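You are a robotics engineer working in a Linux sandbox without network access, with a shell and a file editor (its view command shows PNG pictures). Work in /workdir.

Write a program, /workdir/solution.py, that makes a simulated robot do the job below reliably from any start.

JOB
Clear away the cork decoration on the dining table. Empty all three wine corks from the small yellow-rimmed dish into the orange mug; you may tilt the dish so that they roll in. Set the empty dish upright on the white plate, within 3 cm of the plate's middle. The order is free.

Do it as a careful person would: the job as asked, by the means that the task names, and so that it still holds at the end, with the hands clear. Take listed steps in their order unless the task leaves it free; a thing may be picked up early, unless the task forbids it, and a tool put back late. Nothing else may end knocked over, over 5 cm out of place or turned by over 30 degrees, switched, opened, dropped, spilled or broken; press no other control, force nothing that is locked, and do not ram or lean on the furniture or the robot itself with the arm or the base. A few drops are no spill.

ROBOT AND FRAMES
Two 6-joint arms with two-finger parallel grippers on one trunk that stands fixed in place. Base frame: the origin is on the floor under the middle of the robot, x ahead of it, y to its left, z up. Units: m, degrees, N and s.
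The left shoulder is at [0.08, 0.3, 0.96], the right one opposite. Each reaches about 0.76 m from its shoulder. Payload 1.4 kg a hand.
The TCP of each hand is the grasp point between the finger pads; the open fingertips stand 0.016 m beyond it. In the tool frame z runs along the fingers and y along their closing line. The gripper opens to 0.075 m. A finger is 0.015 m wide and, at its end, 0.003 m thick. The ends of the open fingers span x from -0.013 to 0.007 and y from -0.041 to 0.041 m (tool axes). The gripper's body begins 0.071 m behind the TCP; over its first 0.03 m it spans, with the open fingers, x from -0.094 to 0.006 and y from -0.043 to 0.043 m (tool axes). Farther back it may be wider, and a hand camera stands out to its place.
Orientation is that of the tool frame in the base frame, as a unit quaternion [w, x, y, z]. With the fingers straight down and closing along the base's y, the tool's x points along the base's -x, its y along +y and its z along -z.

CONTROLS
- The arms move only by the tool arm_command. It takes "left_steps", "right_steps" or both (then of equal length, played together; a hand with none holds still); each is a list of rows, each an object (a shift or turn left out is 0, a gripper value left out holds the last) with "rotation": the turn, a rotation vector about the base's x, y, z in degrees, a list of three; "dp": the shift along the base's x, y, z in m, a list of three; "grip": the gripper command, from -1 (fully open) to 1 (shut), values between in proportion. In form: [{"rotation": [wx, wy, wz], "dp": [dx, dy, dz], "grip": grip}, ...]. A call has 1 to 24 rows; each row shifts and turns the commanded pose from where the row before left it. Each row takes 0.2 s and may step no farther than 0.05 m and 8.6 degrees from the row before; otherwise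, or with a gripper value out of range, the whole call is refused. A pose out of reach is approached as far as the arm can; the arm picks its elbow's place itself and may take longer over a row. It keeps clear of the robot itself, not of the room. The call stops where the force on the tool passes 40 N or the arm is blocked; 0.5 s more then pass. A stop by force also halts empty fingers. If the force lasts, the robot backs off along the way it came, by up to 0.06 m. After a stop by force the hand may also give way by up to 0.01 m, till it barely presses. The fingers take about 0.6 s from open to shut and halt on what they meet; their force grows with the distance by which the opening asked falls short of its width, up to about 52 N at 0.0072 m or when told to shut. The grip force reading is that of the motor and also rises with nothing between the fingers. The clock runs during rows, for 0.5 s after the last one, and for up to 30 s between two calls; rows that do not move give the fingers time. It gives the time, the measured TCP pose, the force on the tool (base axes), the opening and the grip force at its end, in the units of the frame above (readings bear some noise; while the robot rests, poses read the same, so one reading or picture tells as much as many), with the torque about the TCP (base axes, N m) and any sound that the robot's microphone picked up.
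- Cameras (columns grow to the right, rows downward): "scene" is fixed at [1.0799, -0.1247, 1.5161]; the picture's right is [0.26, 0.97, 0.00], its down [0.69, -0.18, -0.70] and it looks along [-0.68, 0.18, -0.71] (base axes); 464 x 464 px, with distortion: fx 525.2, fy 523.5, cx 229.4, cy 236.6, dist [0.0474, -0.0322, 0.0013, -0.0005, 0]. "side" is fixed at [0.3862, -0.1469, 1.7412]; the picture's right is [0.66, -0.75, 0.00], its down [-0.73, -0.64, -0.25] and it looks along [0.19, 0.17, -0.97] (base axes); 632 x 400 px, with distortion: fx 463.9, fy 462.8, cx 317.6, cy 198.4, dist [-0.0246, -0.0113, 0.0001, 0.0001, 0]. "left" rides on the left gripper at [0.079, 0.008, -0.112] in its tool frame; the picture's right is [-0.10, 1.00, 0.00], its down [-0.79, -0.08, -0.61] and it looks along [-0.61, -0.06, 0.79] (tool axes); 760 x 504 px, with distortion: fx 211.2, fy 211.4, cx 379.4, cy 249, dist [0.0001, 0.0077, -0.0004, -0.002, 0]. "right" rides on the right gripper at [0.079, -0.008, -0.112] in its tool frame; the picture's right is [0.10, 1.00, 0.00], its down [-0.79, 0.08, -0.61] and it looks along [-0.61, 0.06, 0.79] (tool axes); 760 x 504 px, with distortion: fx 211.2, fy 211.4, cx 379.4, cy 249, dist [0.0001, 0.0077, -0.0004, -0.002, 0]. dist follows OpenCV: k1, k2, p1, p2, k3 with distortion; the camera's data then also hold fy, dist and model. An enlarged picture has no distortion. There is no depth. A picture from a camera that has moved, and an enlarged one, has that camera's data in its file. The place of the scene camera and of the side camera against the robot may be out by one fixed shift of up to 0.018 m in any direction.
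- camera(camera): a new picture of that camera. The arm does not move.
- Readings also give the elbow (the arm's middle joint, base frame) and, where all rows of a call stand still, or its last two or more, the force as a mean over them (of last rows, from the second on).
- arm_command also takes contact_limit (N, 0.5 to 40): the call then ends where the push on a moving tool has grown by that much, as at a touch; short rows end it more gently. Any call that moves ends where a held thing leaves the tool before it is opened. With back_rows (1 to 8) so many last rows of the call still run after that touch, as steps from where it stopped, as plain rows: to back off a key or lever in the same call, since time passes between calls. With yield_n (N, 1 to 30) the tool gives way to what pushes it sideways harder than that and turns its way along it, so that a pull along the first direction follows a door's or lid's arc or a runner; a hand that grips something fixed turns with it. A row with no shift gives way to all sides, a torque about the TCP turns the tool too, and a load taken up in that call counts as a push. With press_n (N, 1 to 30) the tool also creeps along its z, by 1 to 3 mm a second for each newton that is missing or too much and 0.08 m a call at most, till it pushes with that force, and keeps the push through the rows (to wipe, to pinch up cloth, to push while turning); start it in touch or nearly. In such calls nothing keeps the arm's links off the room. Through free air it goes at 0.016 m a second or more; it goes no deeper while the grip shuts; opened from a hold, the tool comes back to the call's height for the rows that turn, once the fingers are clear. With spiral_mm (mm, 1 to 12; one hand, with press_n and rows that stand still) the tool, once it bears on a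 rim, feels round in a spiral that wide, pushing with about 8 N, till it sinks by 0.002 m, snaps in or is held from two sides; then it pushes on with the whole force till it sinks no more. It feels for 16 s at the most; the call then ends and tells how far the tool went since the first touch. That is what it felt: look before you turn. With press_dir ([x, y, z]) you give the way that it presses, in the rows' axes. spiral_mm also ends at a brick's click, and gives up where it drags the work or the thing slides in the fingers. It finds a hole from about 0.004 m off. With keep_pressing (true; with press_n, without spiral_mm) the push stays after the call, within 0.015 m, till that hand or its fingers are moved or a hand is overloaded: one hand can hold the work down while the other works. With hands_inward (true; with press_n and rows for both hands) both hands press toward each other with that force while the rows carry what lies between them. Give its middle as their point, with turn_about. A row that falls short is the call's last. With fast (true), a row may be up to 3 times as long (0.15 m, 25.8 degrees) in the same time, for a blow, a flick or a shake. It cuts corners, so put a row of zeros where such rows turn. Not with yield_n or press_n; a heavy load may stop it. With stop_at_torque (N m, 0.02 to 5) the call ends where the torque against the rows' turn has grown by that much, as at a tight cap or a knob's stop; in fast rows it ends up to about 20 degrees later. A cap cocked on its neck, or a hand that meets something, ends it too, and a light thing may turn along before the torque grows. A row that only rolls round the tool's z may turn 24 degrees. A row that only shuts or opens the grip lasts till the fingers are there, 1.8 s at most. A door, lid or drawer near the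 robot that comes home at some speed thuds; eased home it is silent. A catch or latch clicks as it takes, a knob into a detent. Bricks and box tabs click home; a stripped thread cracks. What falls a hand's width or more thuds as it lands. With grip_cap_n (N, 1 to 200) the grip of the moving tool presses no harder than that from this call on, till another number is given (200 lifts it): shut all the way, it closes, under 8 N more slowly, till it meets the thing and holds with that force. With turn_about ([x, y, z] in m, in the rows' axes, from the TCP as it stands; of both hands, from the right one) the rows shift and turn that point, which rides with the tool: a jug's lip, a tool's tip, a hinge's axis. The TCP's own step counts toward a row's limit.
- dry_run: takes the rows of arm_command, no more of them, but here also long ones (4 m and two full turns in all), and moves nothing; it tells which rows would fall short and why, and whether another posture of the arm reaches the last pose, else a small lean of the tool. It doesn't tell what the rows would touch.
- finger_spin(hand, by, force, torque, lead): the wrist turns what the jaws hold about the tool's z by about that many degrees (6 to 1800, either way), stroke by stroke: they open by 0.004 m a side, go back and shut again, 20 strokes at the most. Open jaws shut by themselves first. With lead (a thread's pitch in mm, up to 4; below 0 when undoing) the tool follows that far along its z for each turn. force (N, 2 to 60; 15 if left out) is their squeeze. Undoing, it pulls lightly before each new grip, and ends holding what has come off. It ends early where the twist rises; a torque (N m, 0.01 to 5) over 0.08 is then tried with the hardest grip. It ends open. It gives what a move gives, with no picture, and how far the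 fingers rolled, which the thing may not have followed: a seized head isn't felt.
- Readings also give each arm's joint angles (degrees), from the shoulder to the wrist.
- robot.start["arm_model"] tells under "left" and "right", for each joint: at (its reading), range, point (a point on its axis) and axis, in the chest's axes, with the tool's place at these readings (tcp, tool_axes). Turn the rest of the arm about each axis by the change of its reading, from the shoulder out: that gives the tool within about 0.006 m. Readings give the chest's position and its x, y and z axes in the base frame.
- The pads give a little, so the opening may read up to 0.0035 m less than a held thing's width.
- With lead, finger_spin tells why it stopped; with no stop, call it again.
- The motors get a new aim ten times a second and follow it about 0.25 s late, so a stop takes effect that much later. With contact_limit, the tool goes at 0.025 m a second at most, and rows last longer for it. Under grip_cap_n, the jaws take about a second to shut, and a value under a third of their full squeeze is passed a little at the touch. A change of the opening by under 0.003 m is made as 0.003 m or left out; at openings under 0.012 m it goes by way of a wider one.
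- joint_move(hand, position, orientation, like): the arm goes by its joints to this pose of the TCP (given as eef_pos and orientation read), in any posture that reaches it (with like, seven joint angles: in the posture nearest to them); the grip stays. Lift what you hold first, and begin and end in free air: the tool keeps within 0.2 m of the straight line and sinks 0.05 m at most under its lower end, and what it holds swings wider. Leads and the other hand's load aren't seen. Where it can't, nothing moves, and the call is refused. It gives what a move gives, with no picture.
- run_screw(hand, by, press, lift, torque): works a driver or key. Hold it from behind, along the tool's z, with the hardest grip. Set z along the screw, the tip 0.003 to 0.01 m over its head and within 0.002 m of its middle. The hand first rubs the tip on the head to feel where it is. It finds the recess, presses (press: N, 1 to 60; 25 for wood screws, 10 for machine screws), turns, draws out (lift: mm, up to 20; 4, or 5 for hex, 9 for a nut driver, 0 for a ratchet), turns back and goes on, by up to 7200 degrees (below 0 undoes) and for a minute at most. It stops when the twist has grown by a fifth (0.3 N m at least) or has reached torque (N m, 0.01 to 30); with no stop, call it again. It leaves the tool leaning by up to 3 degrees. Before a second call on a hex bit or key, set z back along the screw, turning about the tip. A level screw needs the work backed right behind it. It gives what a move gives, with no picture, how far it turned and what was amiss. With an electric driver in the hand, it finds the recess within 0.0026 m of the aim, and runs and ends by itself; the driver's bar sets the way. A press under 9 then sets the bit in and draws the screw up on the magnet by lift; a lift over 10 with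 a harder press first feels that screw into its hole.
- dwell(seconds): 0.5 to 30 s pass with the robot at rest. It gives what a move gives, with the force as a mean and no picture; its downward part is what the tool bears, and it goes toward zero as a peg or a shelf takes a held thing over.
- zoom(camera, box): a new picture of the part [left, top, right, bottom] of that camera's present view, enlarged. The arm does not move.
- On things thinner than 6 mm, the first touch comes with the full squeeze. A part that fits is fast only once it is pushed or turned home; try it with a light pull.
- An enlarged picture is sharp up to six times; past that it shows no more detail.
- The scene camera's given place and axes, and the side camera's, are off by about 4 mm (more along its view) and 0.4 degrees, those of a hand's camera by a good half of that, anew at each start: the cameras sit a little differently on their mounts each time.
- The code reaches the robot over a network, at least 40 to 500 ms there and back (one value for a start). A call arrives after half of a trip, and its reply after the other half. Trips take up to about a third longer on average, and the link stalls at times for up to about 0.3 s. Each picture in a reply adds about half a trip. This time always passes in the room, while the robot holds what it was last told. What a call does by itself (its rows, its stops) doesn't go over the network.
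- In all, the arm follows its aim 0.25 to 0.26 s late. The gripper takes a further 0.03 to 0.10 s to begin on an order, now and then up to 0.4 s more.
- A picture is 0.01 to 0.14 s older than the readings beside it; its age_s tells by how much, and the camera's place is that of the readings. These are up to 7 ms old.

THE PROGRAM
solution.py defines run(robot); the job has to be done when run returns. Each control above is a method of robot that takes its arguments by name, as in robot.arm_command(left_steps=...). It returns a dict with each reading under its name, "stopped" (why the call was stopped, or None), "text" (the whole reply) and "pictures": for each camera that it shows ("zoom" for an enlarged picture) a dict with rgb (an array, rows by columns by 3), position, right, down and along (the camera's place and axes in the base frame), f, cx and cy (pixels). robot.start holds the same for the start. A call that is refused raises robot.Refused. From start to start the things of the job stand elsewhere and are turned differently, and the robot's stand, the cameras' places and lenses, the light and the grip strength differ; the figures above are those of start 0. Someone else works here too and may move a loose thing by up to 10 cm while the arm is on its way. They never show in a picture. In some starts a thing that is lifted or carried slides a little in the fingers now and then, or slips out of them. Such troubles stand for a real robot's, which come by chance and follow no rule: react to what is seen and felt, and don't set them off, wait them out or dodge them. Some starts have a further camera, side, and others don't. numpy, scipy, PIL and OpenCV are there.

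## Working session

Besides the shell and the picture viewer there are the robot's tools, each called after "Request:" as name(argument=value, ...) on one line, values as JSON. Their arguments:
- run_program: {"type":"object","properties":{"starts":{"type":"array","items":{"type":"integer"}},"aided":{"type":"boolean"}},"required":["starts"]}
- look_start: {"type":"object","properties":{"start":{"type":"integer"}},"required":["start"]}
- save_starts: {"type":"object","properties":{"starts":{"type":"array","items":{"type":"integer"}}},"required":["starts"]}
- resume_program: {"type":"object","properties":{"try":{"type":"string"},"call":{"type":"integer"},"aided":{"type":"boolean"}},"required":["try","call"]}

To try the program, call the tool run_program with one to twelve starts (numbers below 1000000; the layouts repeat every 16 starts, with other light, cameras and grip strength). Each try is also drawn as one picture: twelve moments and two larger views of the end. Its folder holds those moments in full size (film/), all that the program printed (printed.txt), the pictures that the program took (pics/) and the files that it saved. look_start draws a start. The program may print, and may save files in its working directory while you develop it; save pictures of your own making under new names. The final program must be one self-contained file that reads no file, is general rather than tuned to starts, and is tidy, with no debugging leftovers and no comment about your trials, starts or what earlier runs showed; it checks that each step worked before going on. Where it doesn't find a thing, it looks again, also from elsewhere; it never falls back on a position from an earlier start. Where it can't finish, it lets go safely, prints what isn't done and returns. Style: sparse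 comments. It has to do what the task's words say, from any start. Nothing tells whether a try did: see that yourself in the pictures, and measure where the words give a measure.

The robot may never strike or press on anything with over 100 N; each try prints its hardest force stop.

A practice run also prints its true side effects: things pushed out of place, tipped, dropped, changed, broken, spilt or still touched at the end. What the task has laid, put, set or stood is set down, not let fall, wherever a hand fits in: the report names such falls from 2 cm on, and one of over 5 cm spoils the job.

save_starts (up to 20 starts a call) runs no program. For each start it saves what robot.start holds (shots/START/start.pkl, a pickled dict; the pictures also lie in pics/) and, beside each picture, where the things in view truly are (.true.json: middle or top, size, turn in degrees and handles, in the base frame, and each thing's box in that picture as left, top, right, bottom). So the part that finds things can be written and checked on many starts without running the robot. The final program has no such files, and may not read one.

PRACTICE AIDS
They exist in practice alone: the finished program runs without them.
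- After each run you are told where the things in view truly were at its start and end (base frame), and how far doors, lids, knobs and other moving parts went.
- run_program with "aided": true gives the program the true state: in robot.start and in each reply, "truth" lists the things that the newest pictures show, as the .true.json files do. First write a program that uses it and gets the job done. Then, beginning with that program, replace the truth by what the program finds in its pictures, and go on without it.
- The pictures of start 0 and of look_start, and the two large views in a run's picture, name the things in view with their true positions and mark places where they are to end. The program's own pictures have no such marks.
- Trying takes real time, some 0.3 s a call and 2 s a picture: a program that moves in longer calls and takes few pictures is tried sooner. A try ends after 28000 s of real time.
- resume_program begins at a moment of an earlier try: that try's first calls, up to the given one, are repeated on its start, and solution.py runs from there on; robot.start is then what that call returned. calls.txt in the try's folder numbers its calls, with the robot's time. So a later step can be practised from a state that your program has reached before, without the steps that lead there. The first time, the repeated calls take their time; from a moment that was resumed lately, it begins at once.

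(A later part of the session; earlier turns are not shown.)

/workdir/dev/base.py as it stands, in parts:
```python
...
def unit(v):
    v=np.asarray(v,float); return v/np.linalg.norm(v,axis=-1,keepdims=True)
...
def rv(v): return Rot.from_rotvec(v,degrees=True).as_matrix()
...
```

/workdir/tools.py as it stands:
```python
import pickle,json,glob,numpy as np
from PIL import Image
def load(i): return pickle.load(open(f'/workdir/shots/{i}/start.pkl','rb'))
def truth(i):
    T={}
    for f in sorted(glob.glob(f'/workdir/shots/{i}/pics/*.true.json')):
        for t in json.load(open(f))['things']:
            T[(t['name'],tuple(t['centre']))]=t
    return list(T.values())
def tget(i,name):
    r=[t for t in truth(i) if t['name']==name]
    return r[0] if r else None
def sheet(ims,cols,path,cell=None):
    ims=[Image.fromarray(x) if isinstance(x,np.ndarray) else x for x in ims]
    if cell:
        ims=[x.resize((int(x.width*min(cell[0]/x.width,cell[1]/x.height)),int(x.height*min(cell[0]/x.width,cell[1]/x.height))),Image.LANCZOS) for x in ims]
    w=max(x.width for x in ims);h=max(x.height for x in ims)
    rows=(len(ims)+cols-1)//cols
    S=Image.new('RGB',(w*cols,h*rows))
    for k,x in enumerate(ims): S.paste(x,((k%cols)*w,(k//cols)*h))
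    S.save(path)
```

Request:
run_program(starts=[0,7,12], aided=true)

```text
start 0: the program ran to its end; ended at 108 s after 98 calls; force stops 0; side effects: none; picture: runs/003_start0/film.png
truly, at the start (base frame, m): wine cork middle [0.51, 0.025, 0.768], turned 43.0 degrees; mug middle [0.595, -0.195, 0.795], turned -156.0 degrees; wine cork middle [0.533, 0.004, 0.786], turned 53.0 degrees; wine cork middle [0.531, 0.036, 0.772], turned 43.0 degrees; small dish middle [0.516, 0.021, 0.765], turned 45.0 degrees; side plate middle [0.699, 0.166, 0.762], turned 46.0 degrees; spoon middle [0.42, 0.337, 0.752], turned -135.0 degrees; tumbler middle [0.484, 0.223, 0.8], turned 45.0 degrees; dinner plate middle [0.537, 0.453, 0.762], turned 45.0 degrees; fork middle [0.651, 0.566, 0.751], turned -135.0 degrees
truly, at the end (base frame, m): wine cork middle [0.51, 0.025, 0.768], turned 43.0 degrees; mug middle [0.595, -0.195, 0.795], turned -156.0 degrees; wine cork middle [0.533, 0.004, 0.786], turned 53.0 degrees; wine cork middle [0.531, 0.036, 0.772], turned 43.0 degrees; small dish middle [0.516, 0.021, 0.765], turned 45.0 degrees; side plate middle [0.699, 0.166, 0.762], turned 46.0 degrees; spoon middle [0.42, 0.337, 0.752], turned -135.0 degrees; tumbler middle [0.484, 0.223, 0.8], turned 45.0 degrees; dinner plate middle [0.537, 0.453, 0.762], turned 45.0 degrees
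truly, parts that move: nutcracker lever turns from 0 (shut) to 60 (open) degrees: 0.1 at the start, 0.1 to 0.1 on the way, 0.1 at the end
.6] [0.16 0.74 0.62] [37.2, 29.7, 0.0, 93.9, 32.2, 92.3, -84.1] [5.3, -2.5, 0.4]
left 25 90 0.06 [-4.3  2.5  1.1] [0.12 0.63 0.26] [37.2, 37.9, 0.0, 92.6, 25.1, 92.3, -84.4] [-5.8, 4.1, 1.0]
left 25 90 0.12 [ 3.6 -0.5 -1.9] [-0.46 -0.23  0.21] [37.2, 29.3, 0.0, 94.4, 31.0, 92.3, -84.5] [4.1, -3.7, -0.1]
left 25 0 0.14 [-1.7 -1.   0.6] [ 0.14 -0.16 -0.5 ] [31.7, 32.8, 0.0, 79.6, 42.4, 90.1, -0.3] [-7.5, 4.3, -1.6]
left 25 -80 0.12 [-2.4 -1.6 -5.3] [ 0.52  0.39 -0.44] [26.0, 30.5, 0.0, 92.1, 33.1, 87.8, 74.6] [-3.6, -0.4, -1.1]
left 25 0 0.16 [-0.7  0.1 -3.4] [-0.23  0.48  0.36] [31.3, 30.7, 0.0, 79.5, 45.0, 89.6, 0.4] [-1.2, 0.8, -2.6]
[0, 0, 0.002] [0.4576, 0.0564, 0.923] [-0.7  0.1 -4. ] [-0.23  0.48  0.36] [-3.1, 2.8, -1.7]
[0, 0, 0.002] [0.4578, 0.0561, 0.9256] [-0.5 -0.2 -3.4] [-0.23  0.48  0.36] [-1.4, 1.2, -1.6]
[0, 0, 0.002] [0.4571, 0.0565, 0.9263] [-1.2  0.2 -4.7] [-0.16  0.72  0.37] [-1.0, 2.4, -2.4]
[0, 0, -0.002] [0.4571, 0.0565, 0.9263] [-1.2  0.2 -2.7] [-0.16  0.72  0.37] [1.0, 1.1, -1.5]
[0, 0, -0.002] [0.4571, 0.0564, 0.9263] [-1.2  0.1 -0.7] [-0.16  0.72  0.37] [0.8, 0.3, -1.0]
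[0, 0, -0.002] [0.4578, 0.0558, 0.9266] [-0.5 -0.5  1.6] [-0.26  0.38  0.36] [2.9, -1.9, 1.6]
[0, 0, -0.002] [0.458, 0.0559, 0.9245] [-0.3 -0.4  1.5] [-0.29  0.27  0.37] [5.5, -2.6, 1.8]
[0, 0, -0.002] [0.458, 0.0554, 0.9232] [-0.3 -0.9  2.2] [-0.37  0.29  0.24] [3.6, -2.9, 2.6]
[0.002, 0, 0] [0.4583, 0.0557, 0.9227] [-2.  -0.6  1.7] [-0.4   0.3   0.35] [-7.6, 4.1, -1.1]
[0.002, 0, 0] [0.4589, 0.0558, 0.923] [-3.4 -0.5  2. ] [-0.41  0.16  0.22] [-6.3, 3.6, -1.6]
[0.002, 0, 0] [0.4613, 0.055, 0.9228] [-3.  -1.3  1.8] [-0.44  0.05  0.22] [-5.6, 2.6, -1.0]
[0.002, 0, 0] [0.4634, 0.0541, 0.9226] [-2.9 -2.2  1.6] [-0.44  0.05  0.22] [-5.3, 3.2, -1.4]
[0, 0.002, 0] [0.4637, 0.0546, 0.9226] [-2.6 -3.7  1.6] [-0.43 -0.09 -0.02] [-2.0, -0.1, 1.0]
[0, 0.002, 0] [0.4651, 0.0572, 0.9228] [-1.2 -3.1  1.8] [-0.32 -0.12  0.01] [4.3, -3.7, 0.9]
[0, 0.002, 0] [0.4663, 0.0593, 0.9225] [-0.  -3.   1.5] [-0.12 -0.15  0.19] [2.0, -1.2, 0.2]
[0, -0.002, 0] [0.466, 0.0589, 0.9225] [-0.3 -1.4  1.5] [-0.23 -0.12  0.17] [0.4, 0.2, -0.5]
[0, -0.002, 0] [0.4658, 0.0579, 0.9224] [-0.5 -0.4  1.4] [-0.21 -0.13  0.06] [-7.2, 3.7, -1.9]
[0, -0.002, 0] [0.4664, 0.0569, 0.9235] [0.1 0.6 2.5] [-0.24 -0.26  0.04] [-8.3, 5.4, -3.2]
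[0, 0, 0] [0.4665, 0.0568, 0.9237] [0.2 0.5 2.7] [-0.24 -0.26  0.04] [-4.3, 3.7, -1.0]
[0, 0, 0] [0.4665, 0.0568, 0.9237] [0.2 0.5 2.7] [-0.24 -0.26  0.04] [-4.7, 2.8, -1.4]

start 7: the program ran to its end; ended at 125 s after 98 calls; force stops 0; side effects: none; picture: runs/003_start7/film.png
truly, at the start (base frame, m): wine cork middle [0.51, 0.096, 0.768], turned 43.0 degrees; mug middle [0.487, -0.044, 0.795], turned -55.0 degrees; wine cork middle [0.533, 0.075, 0.786], turned 53.0 degrees; wine cork middle [0.531, 0.106, 0.772], turned 43.0 degrees; small dish middle [0.516, 0.092, 0.765], turned 45.0 degrees; side plate middle [0.652, 0.253, 0.762], turned 134.0 degrees; tumbler middle [0.484, 0.293, 0.8], turned 45.0 degrees; spoon middle [0.42, 0.407, 0.752], turned -135.0 degrees
truly, at the end (base frame, m): wine cork middle [0.51, 0.096, 0.768], turned 43.0 degrees; mug middle [0.482, -0.043, 0.795], turned -64.0 degrees; wine cork middle [0.533, 0.075, 0.786], turned 53.0 degrees; wine cork middle [0.531, 0.106, 0.772], turned 43.0 degrees; small dish middle [0.516, 0.092, 0.765], turned 45.0 degrees; side plate middle [0.652, 0.253, 0.762], turned 134.0 degrees; tumbler middle [0.484, 0.293, 0.8], turned 45.0 degrees; spoon middle [0.42, 0.407, 0.752], turned -135.0 degrees; dinner plate middle [0.537, 0.523, 0.762], turned 45.0 degrees
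truly, parts that move: nutcracker lever turns from 0 (shut) to 60 (open) degrees: 0.1 at the start, 0.1 to 0.1 on the way, 0.1 at the end
0.65] [31.1, 22.8, 0.0, 104.2, 28.8, 92.6, -83.3] [4.0, -2.5, -0.6]
left 25 90 0.06 [-5.8  0.8  2. ] [-0.19  0.41  0.46] [31.0, 31.3, 0.0, 103.6, 20.5, 92.6, -83.6] [-4.8, 2.0, 0.8]
left 25 90 0.12 [ 0.4 -1.1 -3.3] [-0.39  0.11  0.35] [31.2, 22.5, 0.0, 104.8, 27.8, 92.6, -83.6] [6.1, -3.1, -0.7]
left 25 0 0.14 [-1.6  0.3 -0.5] [ 0.42 -0.06 -0.36] [24.7, 25.3, 0.0, 91.2, 38.5, 90.4, -0.3] [1.8, -0.9, -0.6]
left 25 -80 0.12 [-0.8 -0.4 -4.1] [ 0.48  0.51 -0.36] [18.3, 23.8, 0.0, 101.9, 30.1, 87.5, 73.9] [2.1, -1.4, -0.1]
left 25 0 0.16 [-0.8  1.3 -6.9] [-0.13  0.96  0.45] [24.2, 23.7, 0.0, 90.7, 41.4, 89.6, 0.3] [5.3, -1.3, -0.4]
[0, 0, 0.002] [0.4537, 0.1211, 0.9192] [-0.8  1.  -7.8] [-0.27  0.85  0.41] [1.0, 0.0, -1.1]
[0, 0, 0.002] [0.4534, 0.1215, 0.9205] [-1.1  1.4 -8.5] [-0.14  0.94  0.43] [0.1, 0.6, -2.6]
[0, 0, 0.002] [0.4532, 0.1216, 0.9223] [-1.3  1.5 -8.7] [-0.14  0.94  0.43] [0.7, 0.6, -2.9]
[0, 0, -0.002] [0.4532, 0.1216, 0.9223] [-1.3  1.5 -6.7] [-0.14  0.94  0.43] [0.9, 0.3, -0.5]
[0, 0, -0.002] [0.4531, 0.1212, 0.9226] [-1.4  1.1 -4.4] [-0.27  0.85  0.41] [1.6, -0.1, -0.4]
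[0, 0, -0.002] [0.4529, 0.1207, 0.9226] [-1.6  0.6 -2.4] [-0.27  0.74  0.31] [3.4, -0.8, 0.4]
[0, 0, -0.002] [0.4532, 0.1207, 0.9207] [-1.3  0.6 -2.3] [-0.27  0.74  0.31] [4.1, -1.4, 0.1]
[0, 0, -0.002] [0.4534, 0.1205, 0.9197] [-1.1  0.4 -1.3] [-0.3   0.61  0.29] [4.1, -1.8, 0.0]
[0.002, 0, 0] [0.4536, 0.121, 0.9197] [-2.9  0.9 -1.3] [-0.3   0.61  0.29] [2.0, -0.4, 0.2]
[0.002, 0, 0] [0.4539, 0.1212, 0.9195] [-4.6  1.1 -1.5] [-0.28  0.6   0.18] [-1.2, 1.5, 0.2]
[0.002, 0, 0] [0.4564, 0.1209, 0.9222] [-4.1  0.8  1.2] [-0.4   0.03  0.18] [-5.1, 2.7, -1.4]
[0.002, 0, 0] [0.4587, 0.1202, 0.9228] [-3.8  0.1  1.8] [-0.53 -0.06  0.16] [-4.6, 1.1, -1.1]
[0, 0.002, 0] [0.4591, 0.1217, 0.9229] [-3.4 -0.4  1.9] [-0.45 -0.19  0.19] [-2.5, -0.1, 0.1]
[0, 0.002, 0] [0.4601, 0.1235, 0.923] [-2.4 -0.6  2. ] [-0.34 -0.21  0.22] [-3.0, -0.1, -0.4]
[0, 0.002, 0] [0.4607, 0.1254, 0.9233] [-1.8 -0.7  2.3] [-0.36 -0.32  0.22] [0.4, -1.5, 0.4]
[0, -0.002, 0] [0.4606, 0.125, 0.9231] [-1.9  0.9  2.1] [-0.34 -0.21  0.22] [-0.3, 0.2, 0.1]
[0, -0.002, 0] [0.4604, 0.1237, 0.9229] [-2.1  1.6  1.9] [-0.31 -0.22  0.11] [-3.2, 1.2, 0.0]
[0, -0.002, 0] [0.4606, 0.123, 0.9226] [-1.9  2.9  1.6] [-0.29 -0.22 -0.  ] [-4.5, 1.7, -1.1]
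[0, 0, 0] [0.4607, 0.1229, 0.9226] [-1.8  2.8  1.6] [-0.29 -0.22 -0.  ] [-3.7, 2.7, -0.6]
[0, 0, 0] [0.4607, 0.1228, 0.9227] [-1.8  2.7  1.7] [-0.29 -0.22 -0.  ] [-3.3, 2.0, -0.5]

start 12: the program ran to its end; ended at 97 s after 98 calls; force stops 0; side effects: none; picture: runs/003_start12/film.png
truly, at the start (base frame, m): wine cork middle [0.475, 0.061, 0.768], turned 43.0 degrees; mug middle [0.535, -0.073, 0.795], turned 139.0 degrees; wine cork middle [0.498, 0.039, 0.786], turned 53.0 degrees; wine cork middle [0.496, 0.071, 0.772], turned 43.0 degrees; small dish middle [0.481, 0.057, 0.765], turned 45.0 degrees; side plate middle [0.583, 0.177, 0.762], turned -42.0 degrees; tumbler middle [0.449, 0.258, 0.8], turned 45.0 degrees; spoon middle [0.385, 0.372, 0.752], turned -135.0 degrees
truly, at the end (base frame, m): wine cork middle [0.475, 0.061, 0.768], turned 43.0 degrees; mug middle [0.535, -0.073, 0.795], turned 139.0 degrees; wine cork middle [0.498, 0.039, 0.786], turned 53.0 degrees; wine cork middle [0.496, 0.071, 0.772], turned 43.0 degrees; small dish middle [0.481, 0.057, 0.765], turned 45.0 degrees; side plate middle [0.583, 0.177, 0.762], turned -42.0 degrees; tumbler middle [0.449, 0.258, 0.8], turned 45.0 degrees; spoon middle [0.385, 0.372, 0.752], turned -135.0 degrees; dinner plate middle [0.502, 0.488, 0.762], turned 45.0 degrees
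truly, parts that move: nutcracker lever turns from 0 (shut) to 60 (open) degrees: 0.1 at the start, 0.1 to 0.1 on the way, 0.1 at the end
.6  0.7 -3.4] [0.27 0.78 0.22] [36.7, 19.7, 0.0, 108.4, 27.8, 92.6, -83.6] [-0.2, 0.7, -0.1]
left 25 90 0.06 [-4.   1.4 -0.2] [0.25 0.59 0.03] [36.6, 29.1, 0.0, 107.7, 18.9, 92.7, -84.0] [-5.1, 2.5, 0.8]
left 25 90 0.12 [ 3.4 -1.6 -2.9] [-0.1   0.07 -0.18] [36.6, 20.0, 0.0, 108.1, 27.0, 92.6, -84.1] [3.4, -2.7, -1.0]
left 25 0 0.14 [-2.3  0.1 -1.1] [ 0.32 -0.1  -0.45] [30.3, 22.1, 0.0, 95.9, 37.1, 90.3, -0.3] [1.0, -0.8, -0.1]
left 25 -80 0.12 [-1.3 -0.4 -4.6] [ 0.75  0.53 -0.46] [23.6, 20.9, 0.0, 106.2, 28.9, 87.5, 73.5] [2.1, -1.5, 0.9]
left 25 0 0.16 [-2.  -0.1 -7.1] [0.22 1.07 0.31] [30.0, 20.5, 0.0, 95.2, 40.4, 89.8, 0.5] [2.1, -0.5, -1.7]
[0, 0, 0.002] [0.4198, 0.0912, 0.9189] [-2.6  0.4 -8.1] [0.25 1.18 0.31] [0.8, -0.4, -2.3]
[0, 0, 0.002] [0.4201, 0.0907, 0.923] [-2.3 -0.1 -6. ] [0.08 0.99 0.29] [0.4, 0.1, -2.6]
[0, 0, 0.002] [0.4199, 0.0911, 0.9238] [-2.5  0.3 -7.2] [0.25 1.18 0.31] [0.3, -0.2, -2.3]
[0, 0, -0.002] [0.4199, 0.091, 0.9239] [-2.5  0.2 -5.1] [0.25 1.18 0.31] [2.0, -0.4, -1.1]
[0, 0, -0.002] [0.4204, 0.0908, 0.9239] [-2.  -0.  -3.1] [0.24 1.06 0.2 ] [-0.3, -0.2, -1.0]
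[0, 0, -0.002] [0.4221, 0.0894, 0.9244] [-0.3 -1.4 -0.6] [-0.15  0.54  0.24] [1.1, -0.7, 0.7]
[0, 0, -0.002] [0.4222, 0.0898, 0.9235] [-0.2 -1.   0.5] [-0.2   0.46  0.38] [2.5, -0.9, 1.6]
[0, 0, -0.002] [0.4231, 0.0909, 0.9221] [0.7 0.1 1.1] [-0.2   0.46  0.38] [4.8, -3.2, 1.8]
[0.002, 0, 0] [0.4226, 0.0899, 0.9218] [-1.8 -0.9  0.8] [-0.18  0.43  0.24] [0.4, -0.6, -0.2]
[0.002, 0, 0] [0.4235, 0.0906, 0.9222] [-2.9 -0.2  1.2] [-0.1   0.29  0.27] [-4.6, 2.9, -1.8]
[0.002, 0, 0] [0.426, 0.0902, 0.9233] [-2.4 -0.6  2.3] [-0.2   0.18  0.01] [-4.2, 2.1, -0.8]
[0.002, 0, 0] [0.4284, 0.0888, 0.9233] [-2.  -2.   2.3] [-0.28 -0.03  0.13] [-4.1, 1.0, -0.7]
[0, 0.002, 0] [0.4292, 0.0903, 0.9232] [-1.2 -2.5  2.2] [-0.28 -0.03  0.13] [-0.5, 0.5, 1.0]
[0, 0.002, 0] [0.4303, 0.0927, 0.9232] [-0.1 -2.1  2.2] [-0.07 -0.09  0.18] [2.0, -0.9, 1.0]
[0, 0.002, 0] [0.4316, 0.0949, 0.9232] [ 1.2 -1.9  2.2] [-0.07 -0.09  0.18] [3.8, -3.9, 1.9]
[0, -0.002, 0] [0.4313, 0.0942, 0.923] [ 0.9 -0.6  2. ] [-0.07 -0.09  0.18] [0.8, -0.8, 0.8]
[0, -0.002, 0] [0.4311, 0.0935, 0.9231] [0.7 0.7 2.1] [-0.04 -0.1   0.07] [-3.0, 0.2, -0.7]
[0, -0.002, 0] [0.4304, 0.0927, 0.9231] [-0.   1.9  2.1] [-0.02 -0.1  -0.04] [-2.5, 1.4, -0.7]
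[0, 0, 0] [0.4304, 0.0927, 0.9231] [-0.   1.9  2.1] [-0.02 -0.1  -0.04] [-2.0, 2.2, -0.1]
[0, 0, 0] [0.4304, 0.0926, 0.9231] [-0.   1.8  2.1] [-0.02 -0.1  -0.04] [-2.3, 0.6, 0.4]
```

```bash
cd /workdir; python3 -c "
from tools import *
L=pickle.load(open('runs/003_start7/hand.pkl','rb'))
sheet([l[3]['rgb'] for l in L[:12]],3,'pics/a.png',(600,400))
"
```

```text
(no output)
```

View /workdir/pics/a.png

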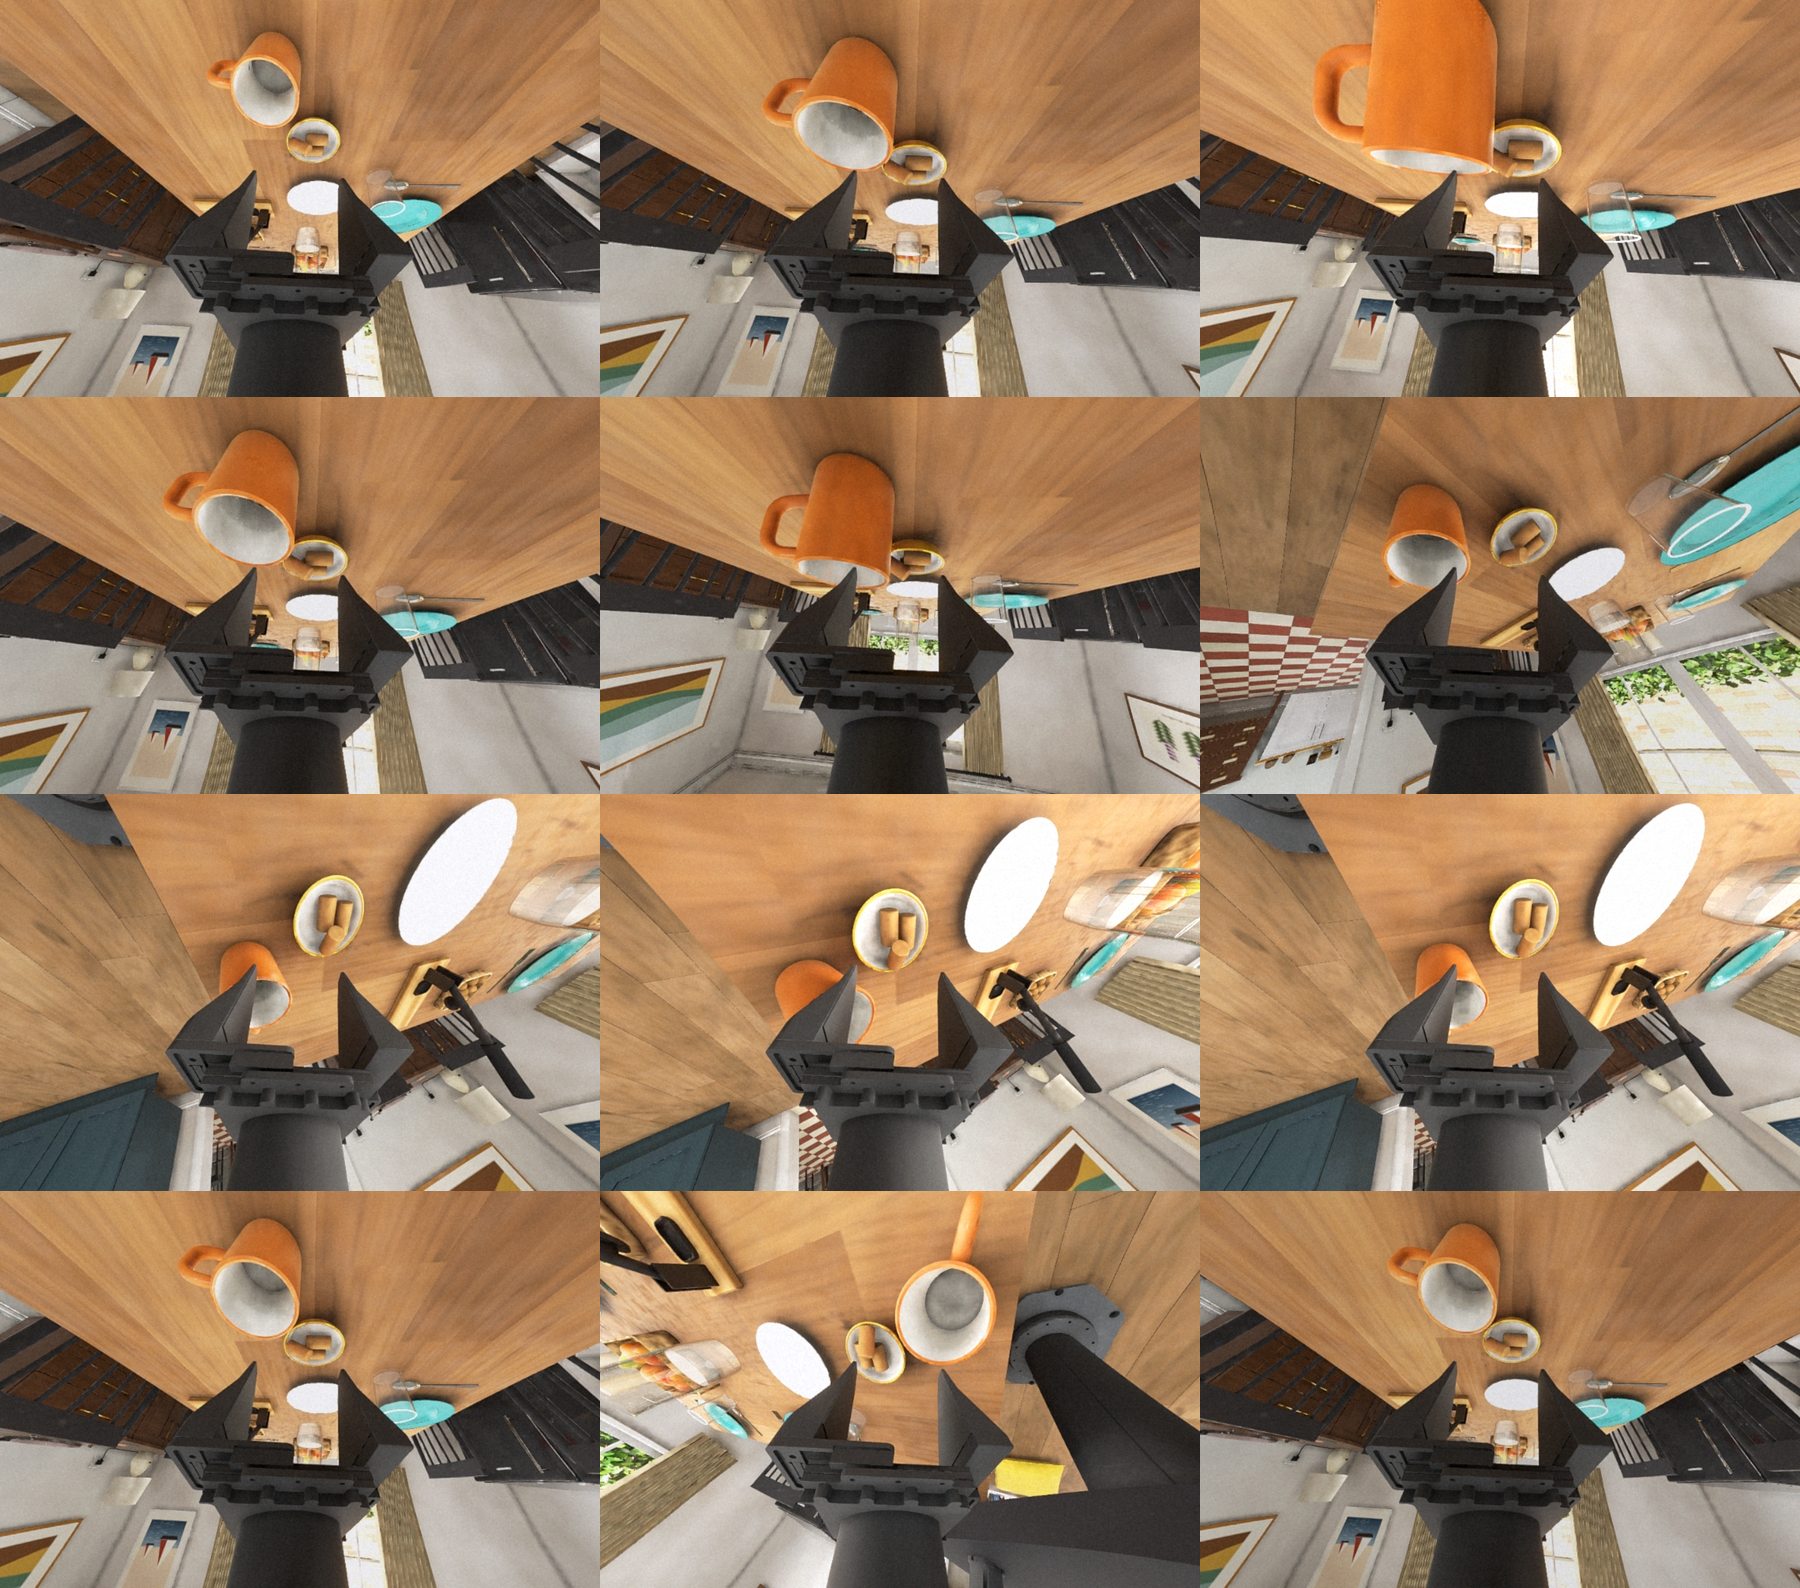

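Request:
save_starts(starts=[100,101,102,103,104,105,106,107,108,109,110,111,112,113,114,115,116,117,118,119])

```text
shots/100: start.pkl, pics/000_scene.true.json, pics/000_right.true.json, pics/000_left.true.json, pics/000_side.true.json
shots/101: start.pkl, pics/000_scene.true.json, pics/000_right.true.json, pics/000_left.true.json, pics/000_side.true.json
shots/102: start.pkl, pics/000_scene.true.json, pics/000_right.true.json, pics/000_left.true.json, pics/000_side.true.json
shots/103: start.pkl, pics/000_scene.true.json, pics/000_right.true.json, pics/000_left.true.json, pics/000_side.true.json
shots/104: start.pkl, pics/000_scene.true.json, pics/000_right.true.json, pics/000_left.true.json, pics/000_side.true.json
shots/105: start.pkl, pics/000_scene.true.json, pics/000_right.true.json, pics/000_left.true.json, pics/000_side.true.json
shots/106: start.pkl, pics/000_scene.true.json, pics/000_right.true.json, pics/000_left.true.json, pics/000_side.true.json
shots/107: start.pkl, pics/000_scene.true.json, pics/000_right.true.json, pics/000_left.true.json, pics/000_side.true.json
shots/108: start.pkl, pics/000_scene.true.json, pics/000_right.true.json, pics/000_left.true.json, pics/000_side.true.json
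shots/109: start.pkl, pics/000_scene.true.json, pics/000_right.true.json, pics/000_left.true.json, pics/000_side.true.json
shots/110: start.pkl, pics/000_scene.true.json, pics/000_right.true.json, pics/000_left.true.json, pics/000_side.true.json
shots/111: start.pkl, pics/000_scene.true.json, pics/000_right.true.json, pics/000_left.true.json, pics/000_side.true.json
shots/112: start.pkl, pics/000_scene.true.json, pics/000_right.true.json, pics/000_left.true.json, pics/000_side.true.json
shots/113: start.pkl, pics/000_scene.true.json, pics/000_right.true.json, pics/000_left.true.json, pics/000_side.true.json
shots/114: start.pkl, pics/000_scene.true.json, pics/000_right.true.json, pics/000_left.true.json, pics/000_side.true.json
shots/115: start.pkl, pics/000_scene.true.json, pics/000_right.true.json, pics/000_left.true.json, pics/000_side.true.json
shots/116: start.pkl, pics/000_scene.true.json, pics/000_right.true.json, pics/000_left.true.json, pics/000_side.true.json
shots/117: start.pkl, pics/000_scene.true.json, pics/000_right.true.json, pics/000_left.true.json, pics/000_side.true.json
shots/118: start.pkl, pics/000_scene.true.json, pics/000_right.true.json, pics/000_left.true.json, pics/000_side.true.json
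shots/119: start.pkl, pics/000_scene.true.json, pics/000_right.true.json, pics/000_left.true.json, pics/000_side.true.json
```

```bash
cd /workdir; python3 -c "
from tools import *
for i in range(100,120):
    s=load(i)
    print(i,i%16,'side' in s['pictures'],s['pictures']['scene']['position'],s['pictures']['scene']['f'],s['pictures']['left']['f'],*[ tget(i,n)['centre'] for n in ['small dish','mug','side plate']],[np.round(np.array(t['centre'])-tget(i,'small dish')['centre'],3).tolist() for t in truth(i) if t['name']=='wine cork'][1])
sheet([load(i)['pictures']['scene']['rgb'] for i in range(100,120)],5,'pics/scene.png',(380,380))
"
```

```text
100 4 True [ 1.0633 -0.2162  1.4991] 537.8 211.2 [0.481, 0.057, 0.765] [0.404, -0.047, 0.795] [0.642, 0.229, 0.762] [0.017, -0.018, 0.021]
101 5 True [ 0.8383 -0.4041  1.5645] 508.5 211.2 [0.481, 0.127, 0.765] [0.436, -0.011, 0.795] [0.656, 0.305, 0.762] [0.017, -0.017, 0.021]
102 6 True [ 1.1218 -0.2179  1.4163] 502.9 211.2 [0.552, -0.014, 0.765] [0.621, -0.184, 0.795] [0.709, 0.152, 0.762] [0.017, -0.017, 0.021]
103 7 True [ 0.9191 -0.3176  1.552 ] 541.5 211.2 [0.516, 0.092, 0.765] [0.487, -0.044, 0.795] [0.652, 0.253, 0.762] [0.017, -0.017, 0.021]
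104 8 True [1.1114 0.1638 1.4392] 626.1 211.2 [0.446, 0.092, 0.765] [0.511, -0.06, 0.795] [0.594, 0.221, 0.762] [0.017, -0.017, 0.021]
105 9 True [ 1.0639 -0.0156  1.5016] 555.5 211.2 [0.516, 0.021, 0.765] [0.574, -0.179, 0.795] [0.636, 0.133, 0.762] [0.017, -0.017, 0.021]
106 10 True [1.135  0.3515 1.4028] 511.7 211.2 [0.516, 0.021, 0.765] [0.587, -0.156, 0.795] [0.675, 0.202, 0.762] [0.017, -0.017, 0.021]
107 11 True [1.0663 0.0066 1.4959] 590.0 211.2 [0.481, 0.056, 0.765] [0.583, -0.121, 0.795] [0.59, 0.17, 0.762] [0.017, -0.017, 0.021]
108 12 True [1.1944 0.5037 1.6938] 626.1 211.2 [0.481, 0.057, 0.765] [0.535, -0.073, 0.795] [0.583, 0.177, 0.762] [0.017, -0.018, 0.021]
109 13 True [ 0.959  -0.1693  1.5704] 577.3 211.2 [0.481, 0.057, 0.765] [0.564, -0.156, 0.795] [0.619, 0.163, 0.762] [0.017, -0.018, 0.021]
110 14 True [1.2453 0.1    1.3746] 482.0 211.2 [0.481, 0.057, 0.765] [0.542, -0.113, 0.795] [0.655, 0.248, 0.762] [0.017, -0.018, 0.021]
111 15 True [ 0.8537 -0.3164  1.5945] 583.6 211.2 [0.446, 0.092, 0.765] [0.551, -0.109, 0.795] [0.566, 0.225, 0.762] [0.017, -0.017, 0.021]
112 0 True [1.0971 0.0216 1.5269] 540.4 211.2 [0.516, 0.021, 0.765] [0.595, -0.195, 0.795] [0.699, 0.166, 0.762] [0.017, -0.017, 0.021]
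113 1 True [1.0613 0.2065 1.4695] 573.3 211.2 [0.481, 0.057, 0.765] [0.498, -0.113, 0.795] [0.588, 0.197, 0.762] [0.017, -0.018, 0.021]
114 2 True [1.083  0.2654 1.5132] 559.2 211.2 [0.481, 0.057, 0.765] [0.549, -0.044, 0.795] [0.653, 0.235, 0.762] [0.017, -0.018, 0.021]
115 3 True [ 0.823  -0.2956  1.6051] 534.4 211.2 [0.481, 0.056, 0.765] [0.57, -0.108, 0.795] [0.636, 0.22, 0.762] [0.017, -0.017, 0.021]
116 4 True [ 0.7322 -0.385   1.6201] 486.6 211.2 [0.481, 0.057, 0.765] [0.404, -0.047, 0.795] [0.642, 0.229, 0.762] [0.017, -0.018, 0.021]
117 5 True [1.0552 0.4575 1.5263] 478.6 211.2 [0.481, 0.127, 0.765] [0.436, -0.011, 0.795] [0.656, 0.305, 0.762] [0.017, -0.017, 0.021]
118 6 True [ 1.24   -0.0794  1.3652] 504.1 211.2 [0.552, -0.014, 0.765] [0.622, -0.184, 0.795] [0.709, 0.152, 0.762] [0.017, -0.017, 0.021]
119 7 True [ 0.642  -0.4646  1.5697] 536.2 211.2 [0.516, 0.092, 0.765] [0.487, -0.044, 0.795] [0.652, 0.253, 0.762] [0.017, -0.017, 0.021]
```

View /workdir/pics/scene.png

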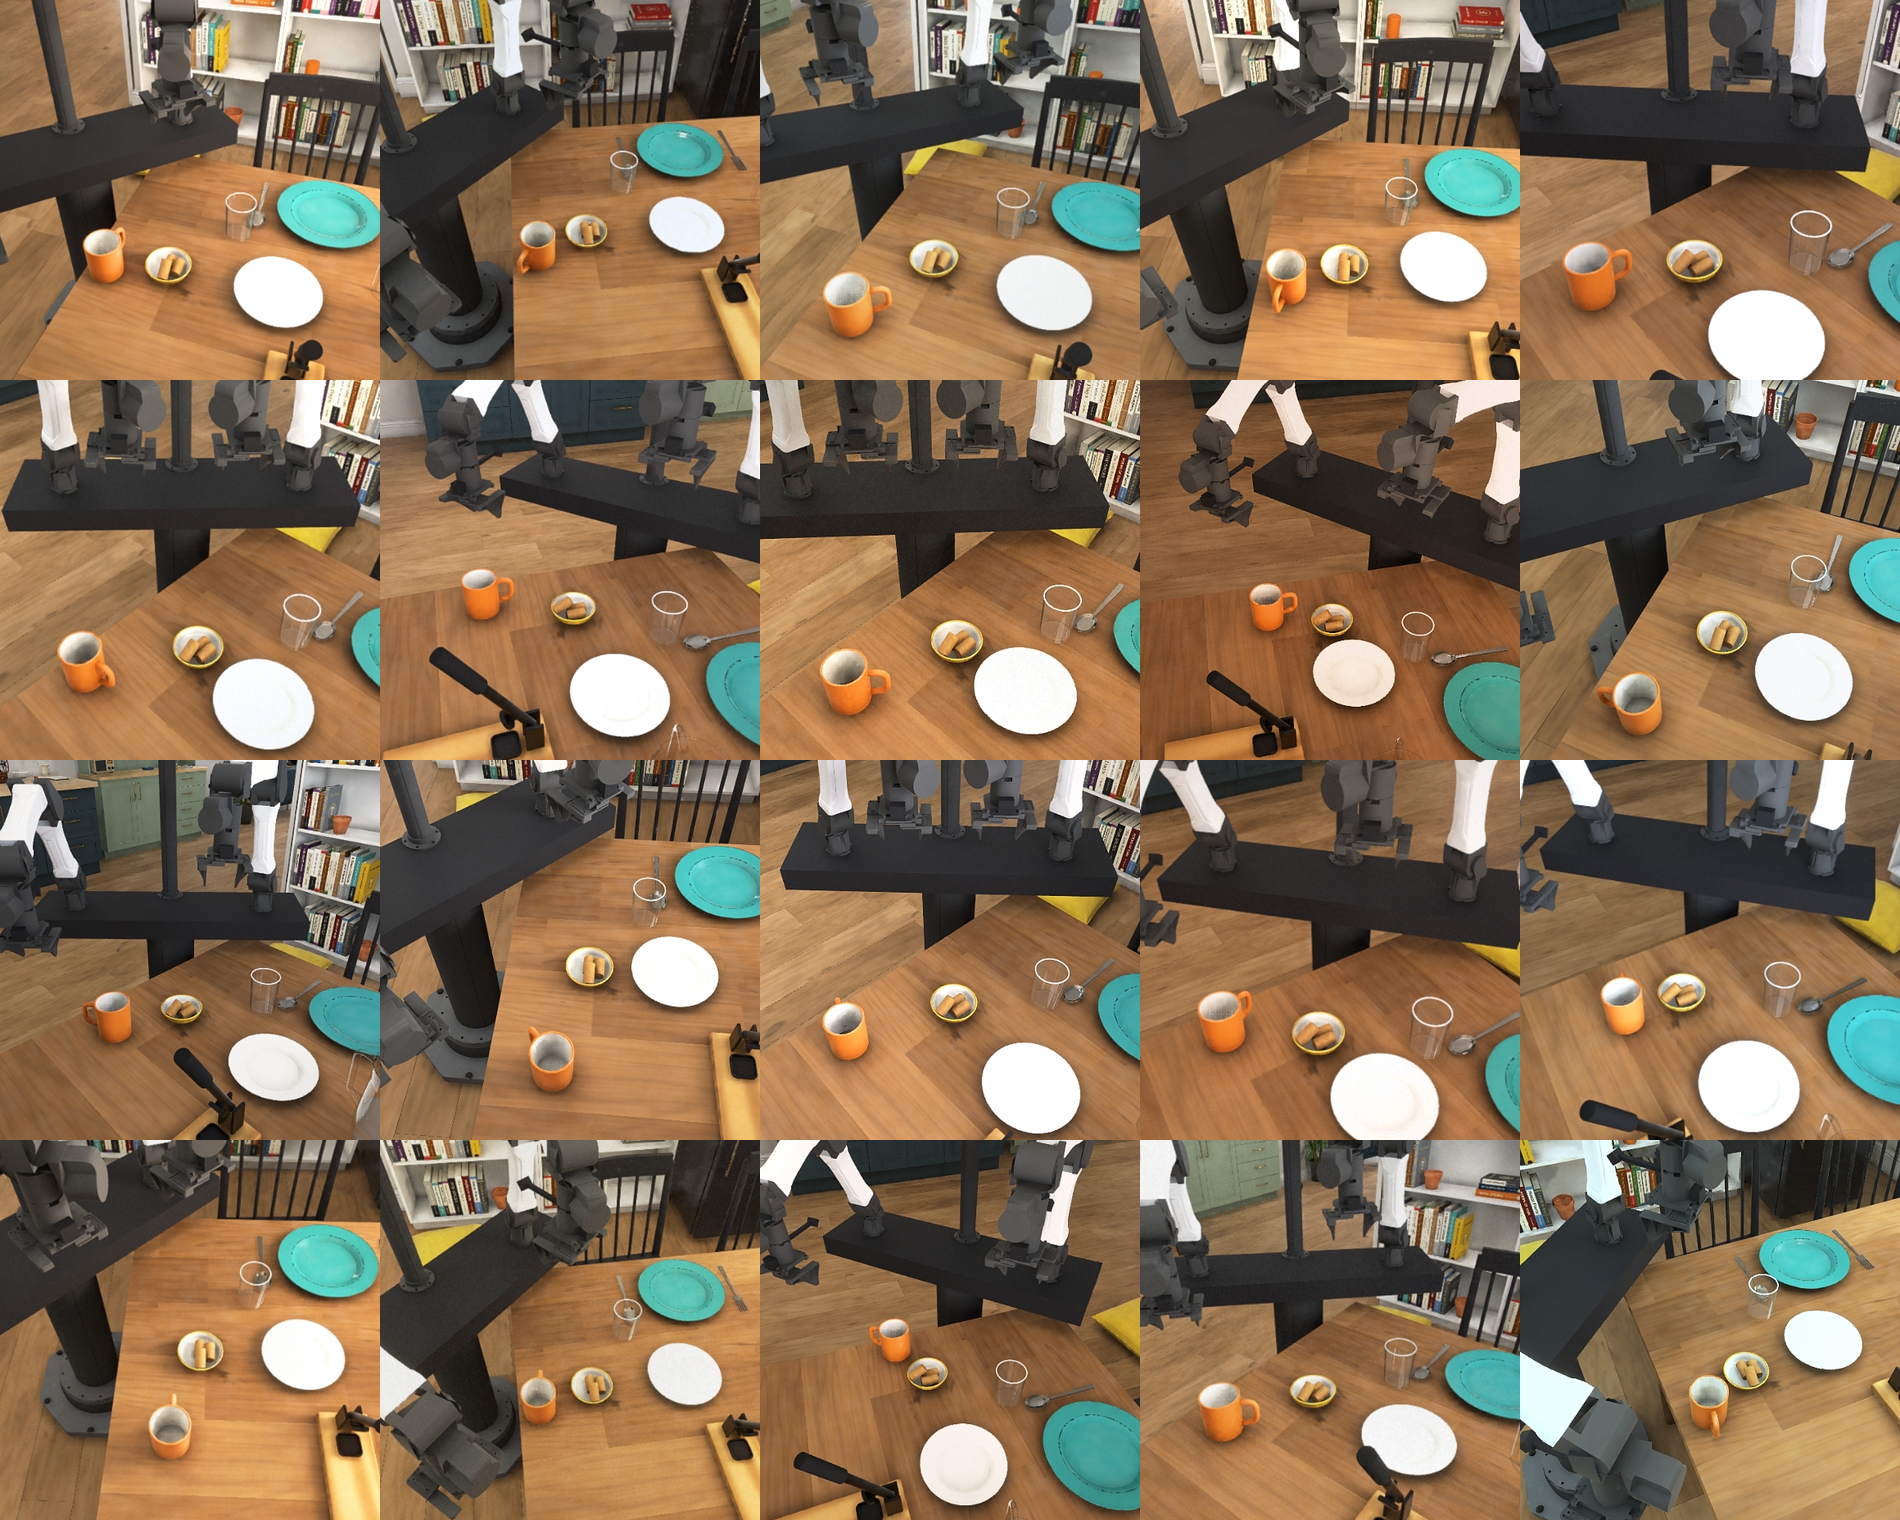

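```bash
cd /workdir/dev; cat > v0.py <<'E'
from base import *
from scipy.optimize import least_squares
from scipy.ndimage import map_coordinates
class View:
    def __init__(s,pic):
        s.rgb=pic['rgb'].astype(np.float32); s.pos=np.array(pic['position'],float)
        s.R=Rot.from_matrix(np.array([pic['right'],pic['down'],pic['along']]).T).as_matrix()
        s.f=np.array([pic['f'],pic.get('fy',pic['f'])]); s.c=np.array([pic['cx'],pic['cy']])
        s.dist=np.array(pic.get('dist',np.zeros(5)),float)
        b=cv2.GaussianBlur(s.rgb,(0,0),0.8)
        s.b=b; s.warm=b[...,0]-b[...,2]; s.sat=s.warm/(b[...,0]+b[...,2]+20)
    def project(s,P,pos=None,R=None):
        q=(np.asarray(P)-(s.pos if pos is None else pos))@(s.R if R is None else R)
        x=q[...,:2]/np.maximum(q[...,2:],1e-3); r2=np.minimum((x*x).sum(-1,keepdims=True),5)
        k1,k2,p1,p2,k3=s.dist; a,b=x[...,:1],x[...,1:]
        x=x*(1+r2*(k1+r2*(k2+r2*k3)))+np.concatenate([2*p1*a*b+p2*(r2+2*a*a),p1*(r2+2*b*b)+2*p2*a*b],-1)
        return x*s.f+s.c
    def at(s,img,uv):
        return map_coordinates(img,[uv[...,1],uv[...,0]],order=1,cval=np.nan)
def circle(c,r,n=72):
    a=np.arange(n)*2*np.pi/n
    return np.asarray(c)+r*np.stack([np.cos(a),np.sin(a),0*a],1)
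def normals(uv):
    t=np.roll(uv,-1,0)-np.roll(uv,1,0); n=unit(np.stack([t[:,1],-t[:,0]],1)+1e-9)
    return n*np.sign(((uv-uv.mean(0))*n).sum())
def edges(v,uv,w):
    n=normals(uv); t=np.arange(-w-2,w+2.01,0.5)
    G=uv[:,None]+t[None,:,None]*n[:,None]
    W=v.at(v.warm,G); S=v.at(v.sat,G); B=v.at(v.b[...,2],G)
    g=np.zeros_like(W); g[:,4:-4]=(W[:,6:-2]-W[:,2:-6])*(S[:,:-8]<0.17)*(B[:,:-8]>60)*(S[:,8:]>0.17)
    g=np.nan_to_num(g); k=np.clip(g.argmax(1),1,len(t)-2); i=np.arange(len(uv))
    a,b,c=g[i,k-1],g[i,k],g[i,k+1]
    d=t[k]+0.5*np.clip(0.5*(a-c)/np.minimum(a-2*b+c,-1e-6),-.5,.5)
    return uv+d[:,None]*n,n,b>15
E
cat > cal1.py <<'E'
from v0 import *
import sys; sys.path.insert(0,'..')
from tools import sheet
G={'small dish':[0.046,0.780],'mug':[0.034,0.840],'side plate':[0.0895,0.773]}
def centre(T,n):
    t=T[n]; c=np.array(t['centre']); c[2]=G[n][1]
    return c
ims=[]
for st in (0,7,12):
    tr,log=pickle.load(open(f'../runs/003_start{st}/fixed.pkl','rb')); T={t['name']:t for t in tr}
    for cam,n,pic in log:
        v=View(pic); c=centre(T,n); r=G[n][0]
        best=None
        sc=v.f[0]/np.linalg.norm(c-v.pos)
        uv=v.project(circle(c,r)); nn=normals(uv)
        sh=np.array([(a,b) for a in np.arange(-.025,.025,.001) for b in np.arange(-.025,.025,.001)])*sc
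        S=np.nan_to_num(v.at(v.sat,uv+nn*.0015*sc+sh[:,None])-v.at(v.sat,uv-nn*.002*sc+sh[:,None])).mean(1)
        s0=sh[S.argmax()]
        x=np.zeros(3); x[:]=(v.R[:,0]*s0[0]+v.R[:,1]*s0[1])/sc
        x=np.r_[x,0,0]
        def model(x): return v.project((circle([0,0,0],r)@rv([x[3],x[4],0]).T)+c+x[:3])
        for w in (.004,.002,.0012):
            e,nn,ok=edges(v,model(x),max(3,w*sc))
            f=lambda x:((model(x)-e)*nn).sum(1)[ok]
            x=least_squares(f,x,loss='soft_l1',f_scale=.5,x_scale=[.001]*3+[1,1]).x
        d=unit(c-v.pos)
        print(st,cam,n,'ok',ok.sum(),'rms mm %.2f'%(np.median(abs(f(x)))*1.5/sc*1000),'off',np.round(x[:3]*1000,1),'along %.1f'%(x[:3]@d*1000),'r_if %.4f'%(r*np.linalg.norm(c-v.pos)/np.linalg.norm(c+x[:3]-v.pos)),'tilt',np.round(x[3:],1))
        if n=='small dish' and cam=='side': print(np.round((((model(x)-e)*nn).sum(1)/sc*1000)[::4],1))
E
python3 cal1.py
```

```text
0 scene small dish ok 68 rms mm 0.05 off [-10.5   1.3   7.1] along 0.9 r_if 0.0460 tilt [0.1 0.1]
0 scene mug ok 72 rms mm 0.02 off [14.4 11.  23. ] along -27.9 r_if 0.0352 tilt [-0.  0.]
0 scene side plate ok 17 rms mm 0.04 off [-1.4 -8.7 18.8] along -18.0 r_if 0.0914 tilt [2.  1.6]
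0 side small dish ok 67 rms mm 0.04 off [-7.8 -0.5 11.4] along -12.2 r_if 0.0466 tilt [ 0.3 -0. ]
[ 0.   0.   0.   0.  -0.  -0.   0.  -0.1  0.  -0.1 -0.1  0.   0.1  0.
 -0.   0.   1.8 -0. ]
0 side mug ok 72 rms mm 0.04 off [ 3.3  9.2 30.9] along -29.8 r_if 0.0351 tilt [0.2 0.2]
0 side side plate ok 31 rms mm 0.09 off [-8.5 -0.9  9.4] along -11.3 r_if 0.0905 tilt [ 0.6 -0.5]
7 scene small dish ok 71 rms mm 0.05 off [10.  -2.9  6.6] along -8.5 r_if 0.0464 tilt [0.4 0.4]
7 scene mug ok 72 rms mm 0.02 off [ 3.9  3.8 25.4] along -21.0 r_if 0.0348 tilt [0.  0.3]
7 scene side plate ok 42 rms mm 0.05 off [ 9.2 -0.8  3.3] along -3.1 r_if 0.0898 tilt [0.2 0.3]
7 side small dish ok 67 rms mm 0.02 off [ 8.2  3.3 13.7] along -12.6 r_if 0.0464 tilt [  2.8 -14.5]
[-0.   0.  -0.   0.1 -0.  -0.   0.  -0.  -0.   0.   0.  -0.   0.  -0.
  0.   0.   2.1 -0. ]
7 side mug ok 72 rms mm 0.03 off [-3.3 21.7 41.1] along -43.0 r_if 0.0352 tilt [-0.4  0.4]
7 side side plate ok 45 rms mm 0.17 off [ 6.5  3.6 10.5] along -8.4 r_if 0.0900 tilt [ 0.3 -0.6]
12 scene small dish ok 69 rms mm 0.05 off [14.7 -0.8  8.9] along -16.8 r_if 0.0469 tilt [-0.2  0.5]
12 scene mug ok 70 rms mm 0.05 off [39.2 -9.7 21.8] along -42.6 r_if 0.0359 tilt [-0.3  0.4]
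12 scene side plate ok 25 rms mm 0.02 off [11.8 -1.2  4.9] along -11.3 r_if 0.0907 tilt [-0.2  0.6]
12 side small dish ok 67 rms mm 0.04 off [15.1 -0.3  6.3] along -5.0 r_if 0.0462 tilt [-0.4 -0.2]
[-0.  -0.  -0.   0.  -0.   0.   0.  -0.   0.   0.   0.  -0.  -0.  -0.
 -0.   0.   1.8 -0. ]
12 side mug ok 72 rms mm 0.03 off [25.5 -4.5 27.8] along -21.6 r_if 0.0348 tilt [-0.1 -0. ]
12 side side plate ok 71 rms mm 0.12 off [14.7 -0.8  2.4] along 0.3 r_if 0.0895 tilt [ 0.2 -0.1]
```

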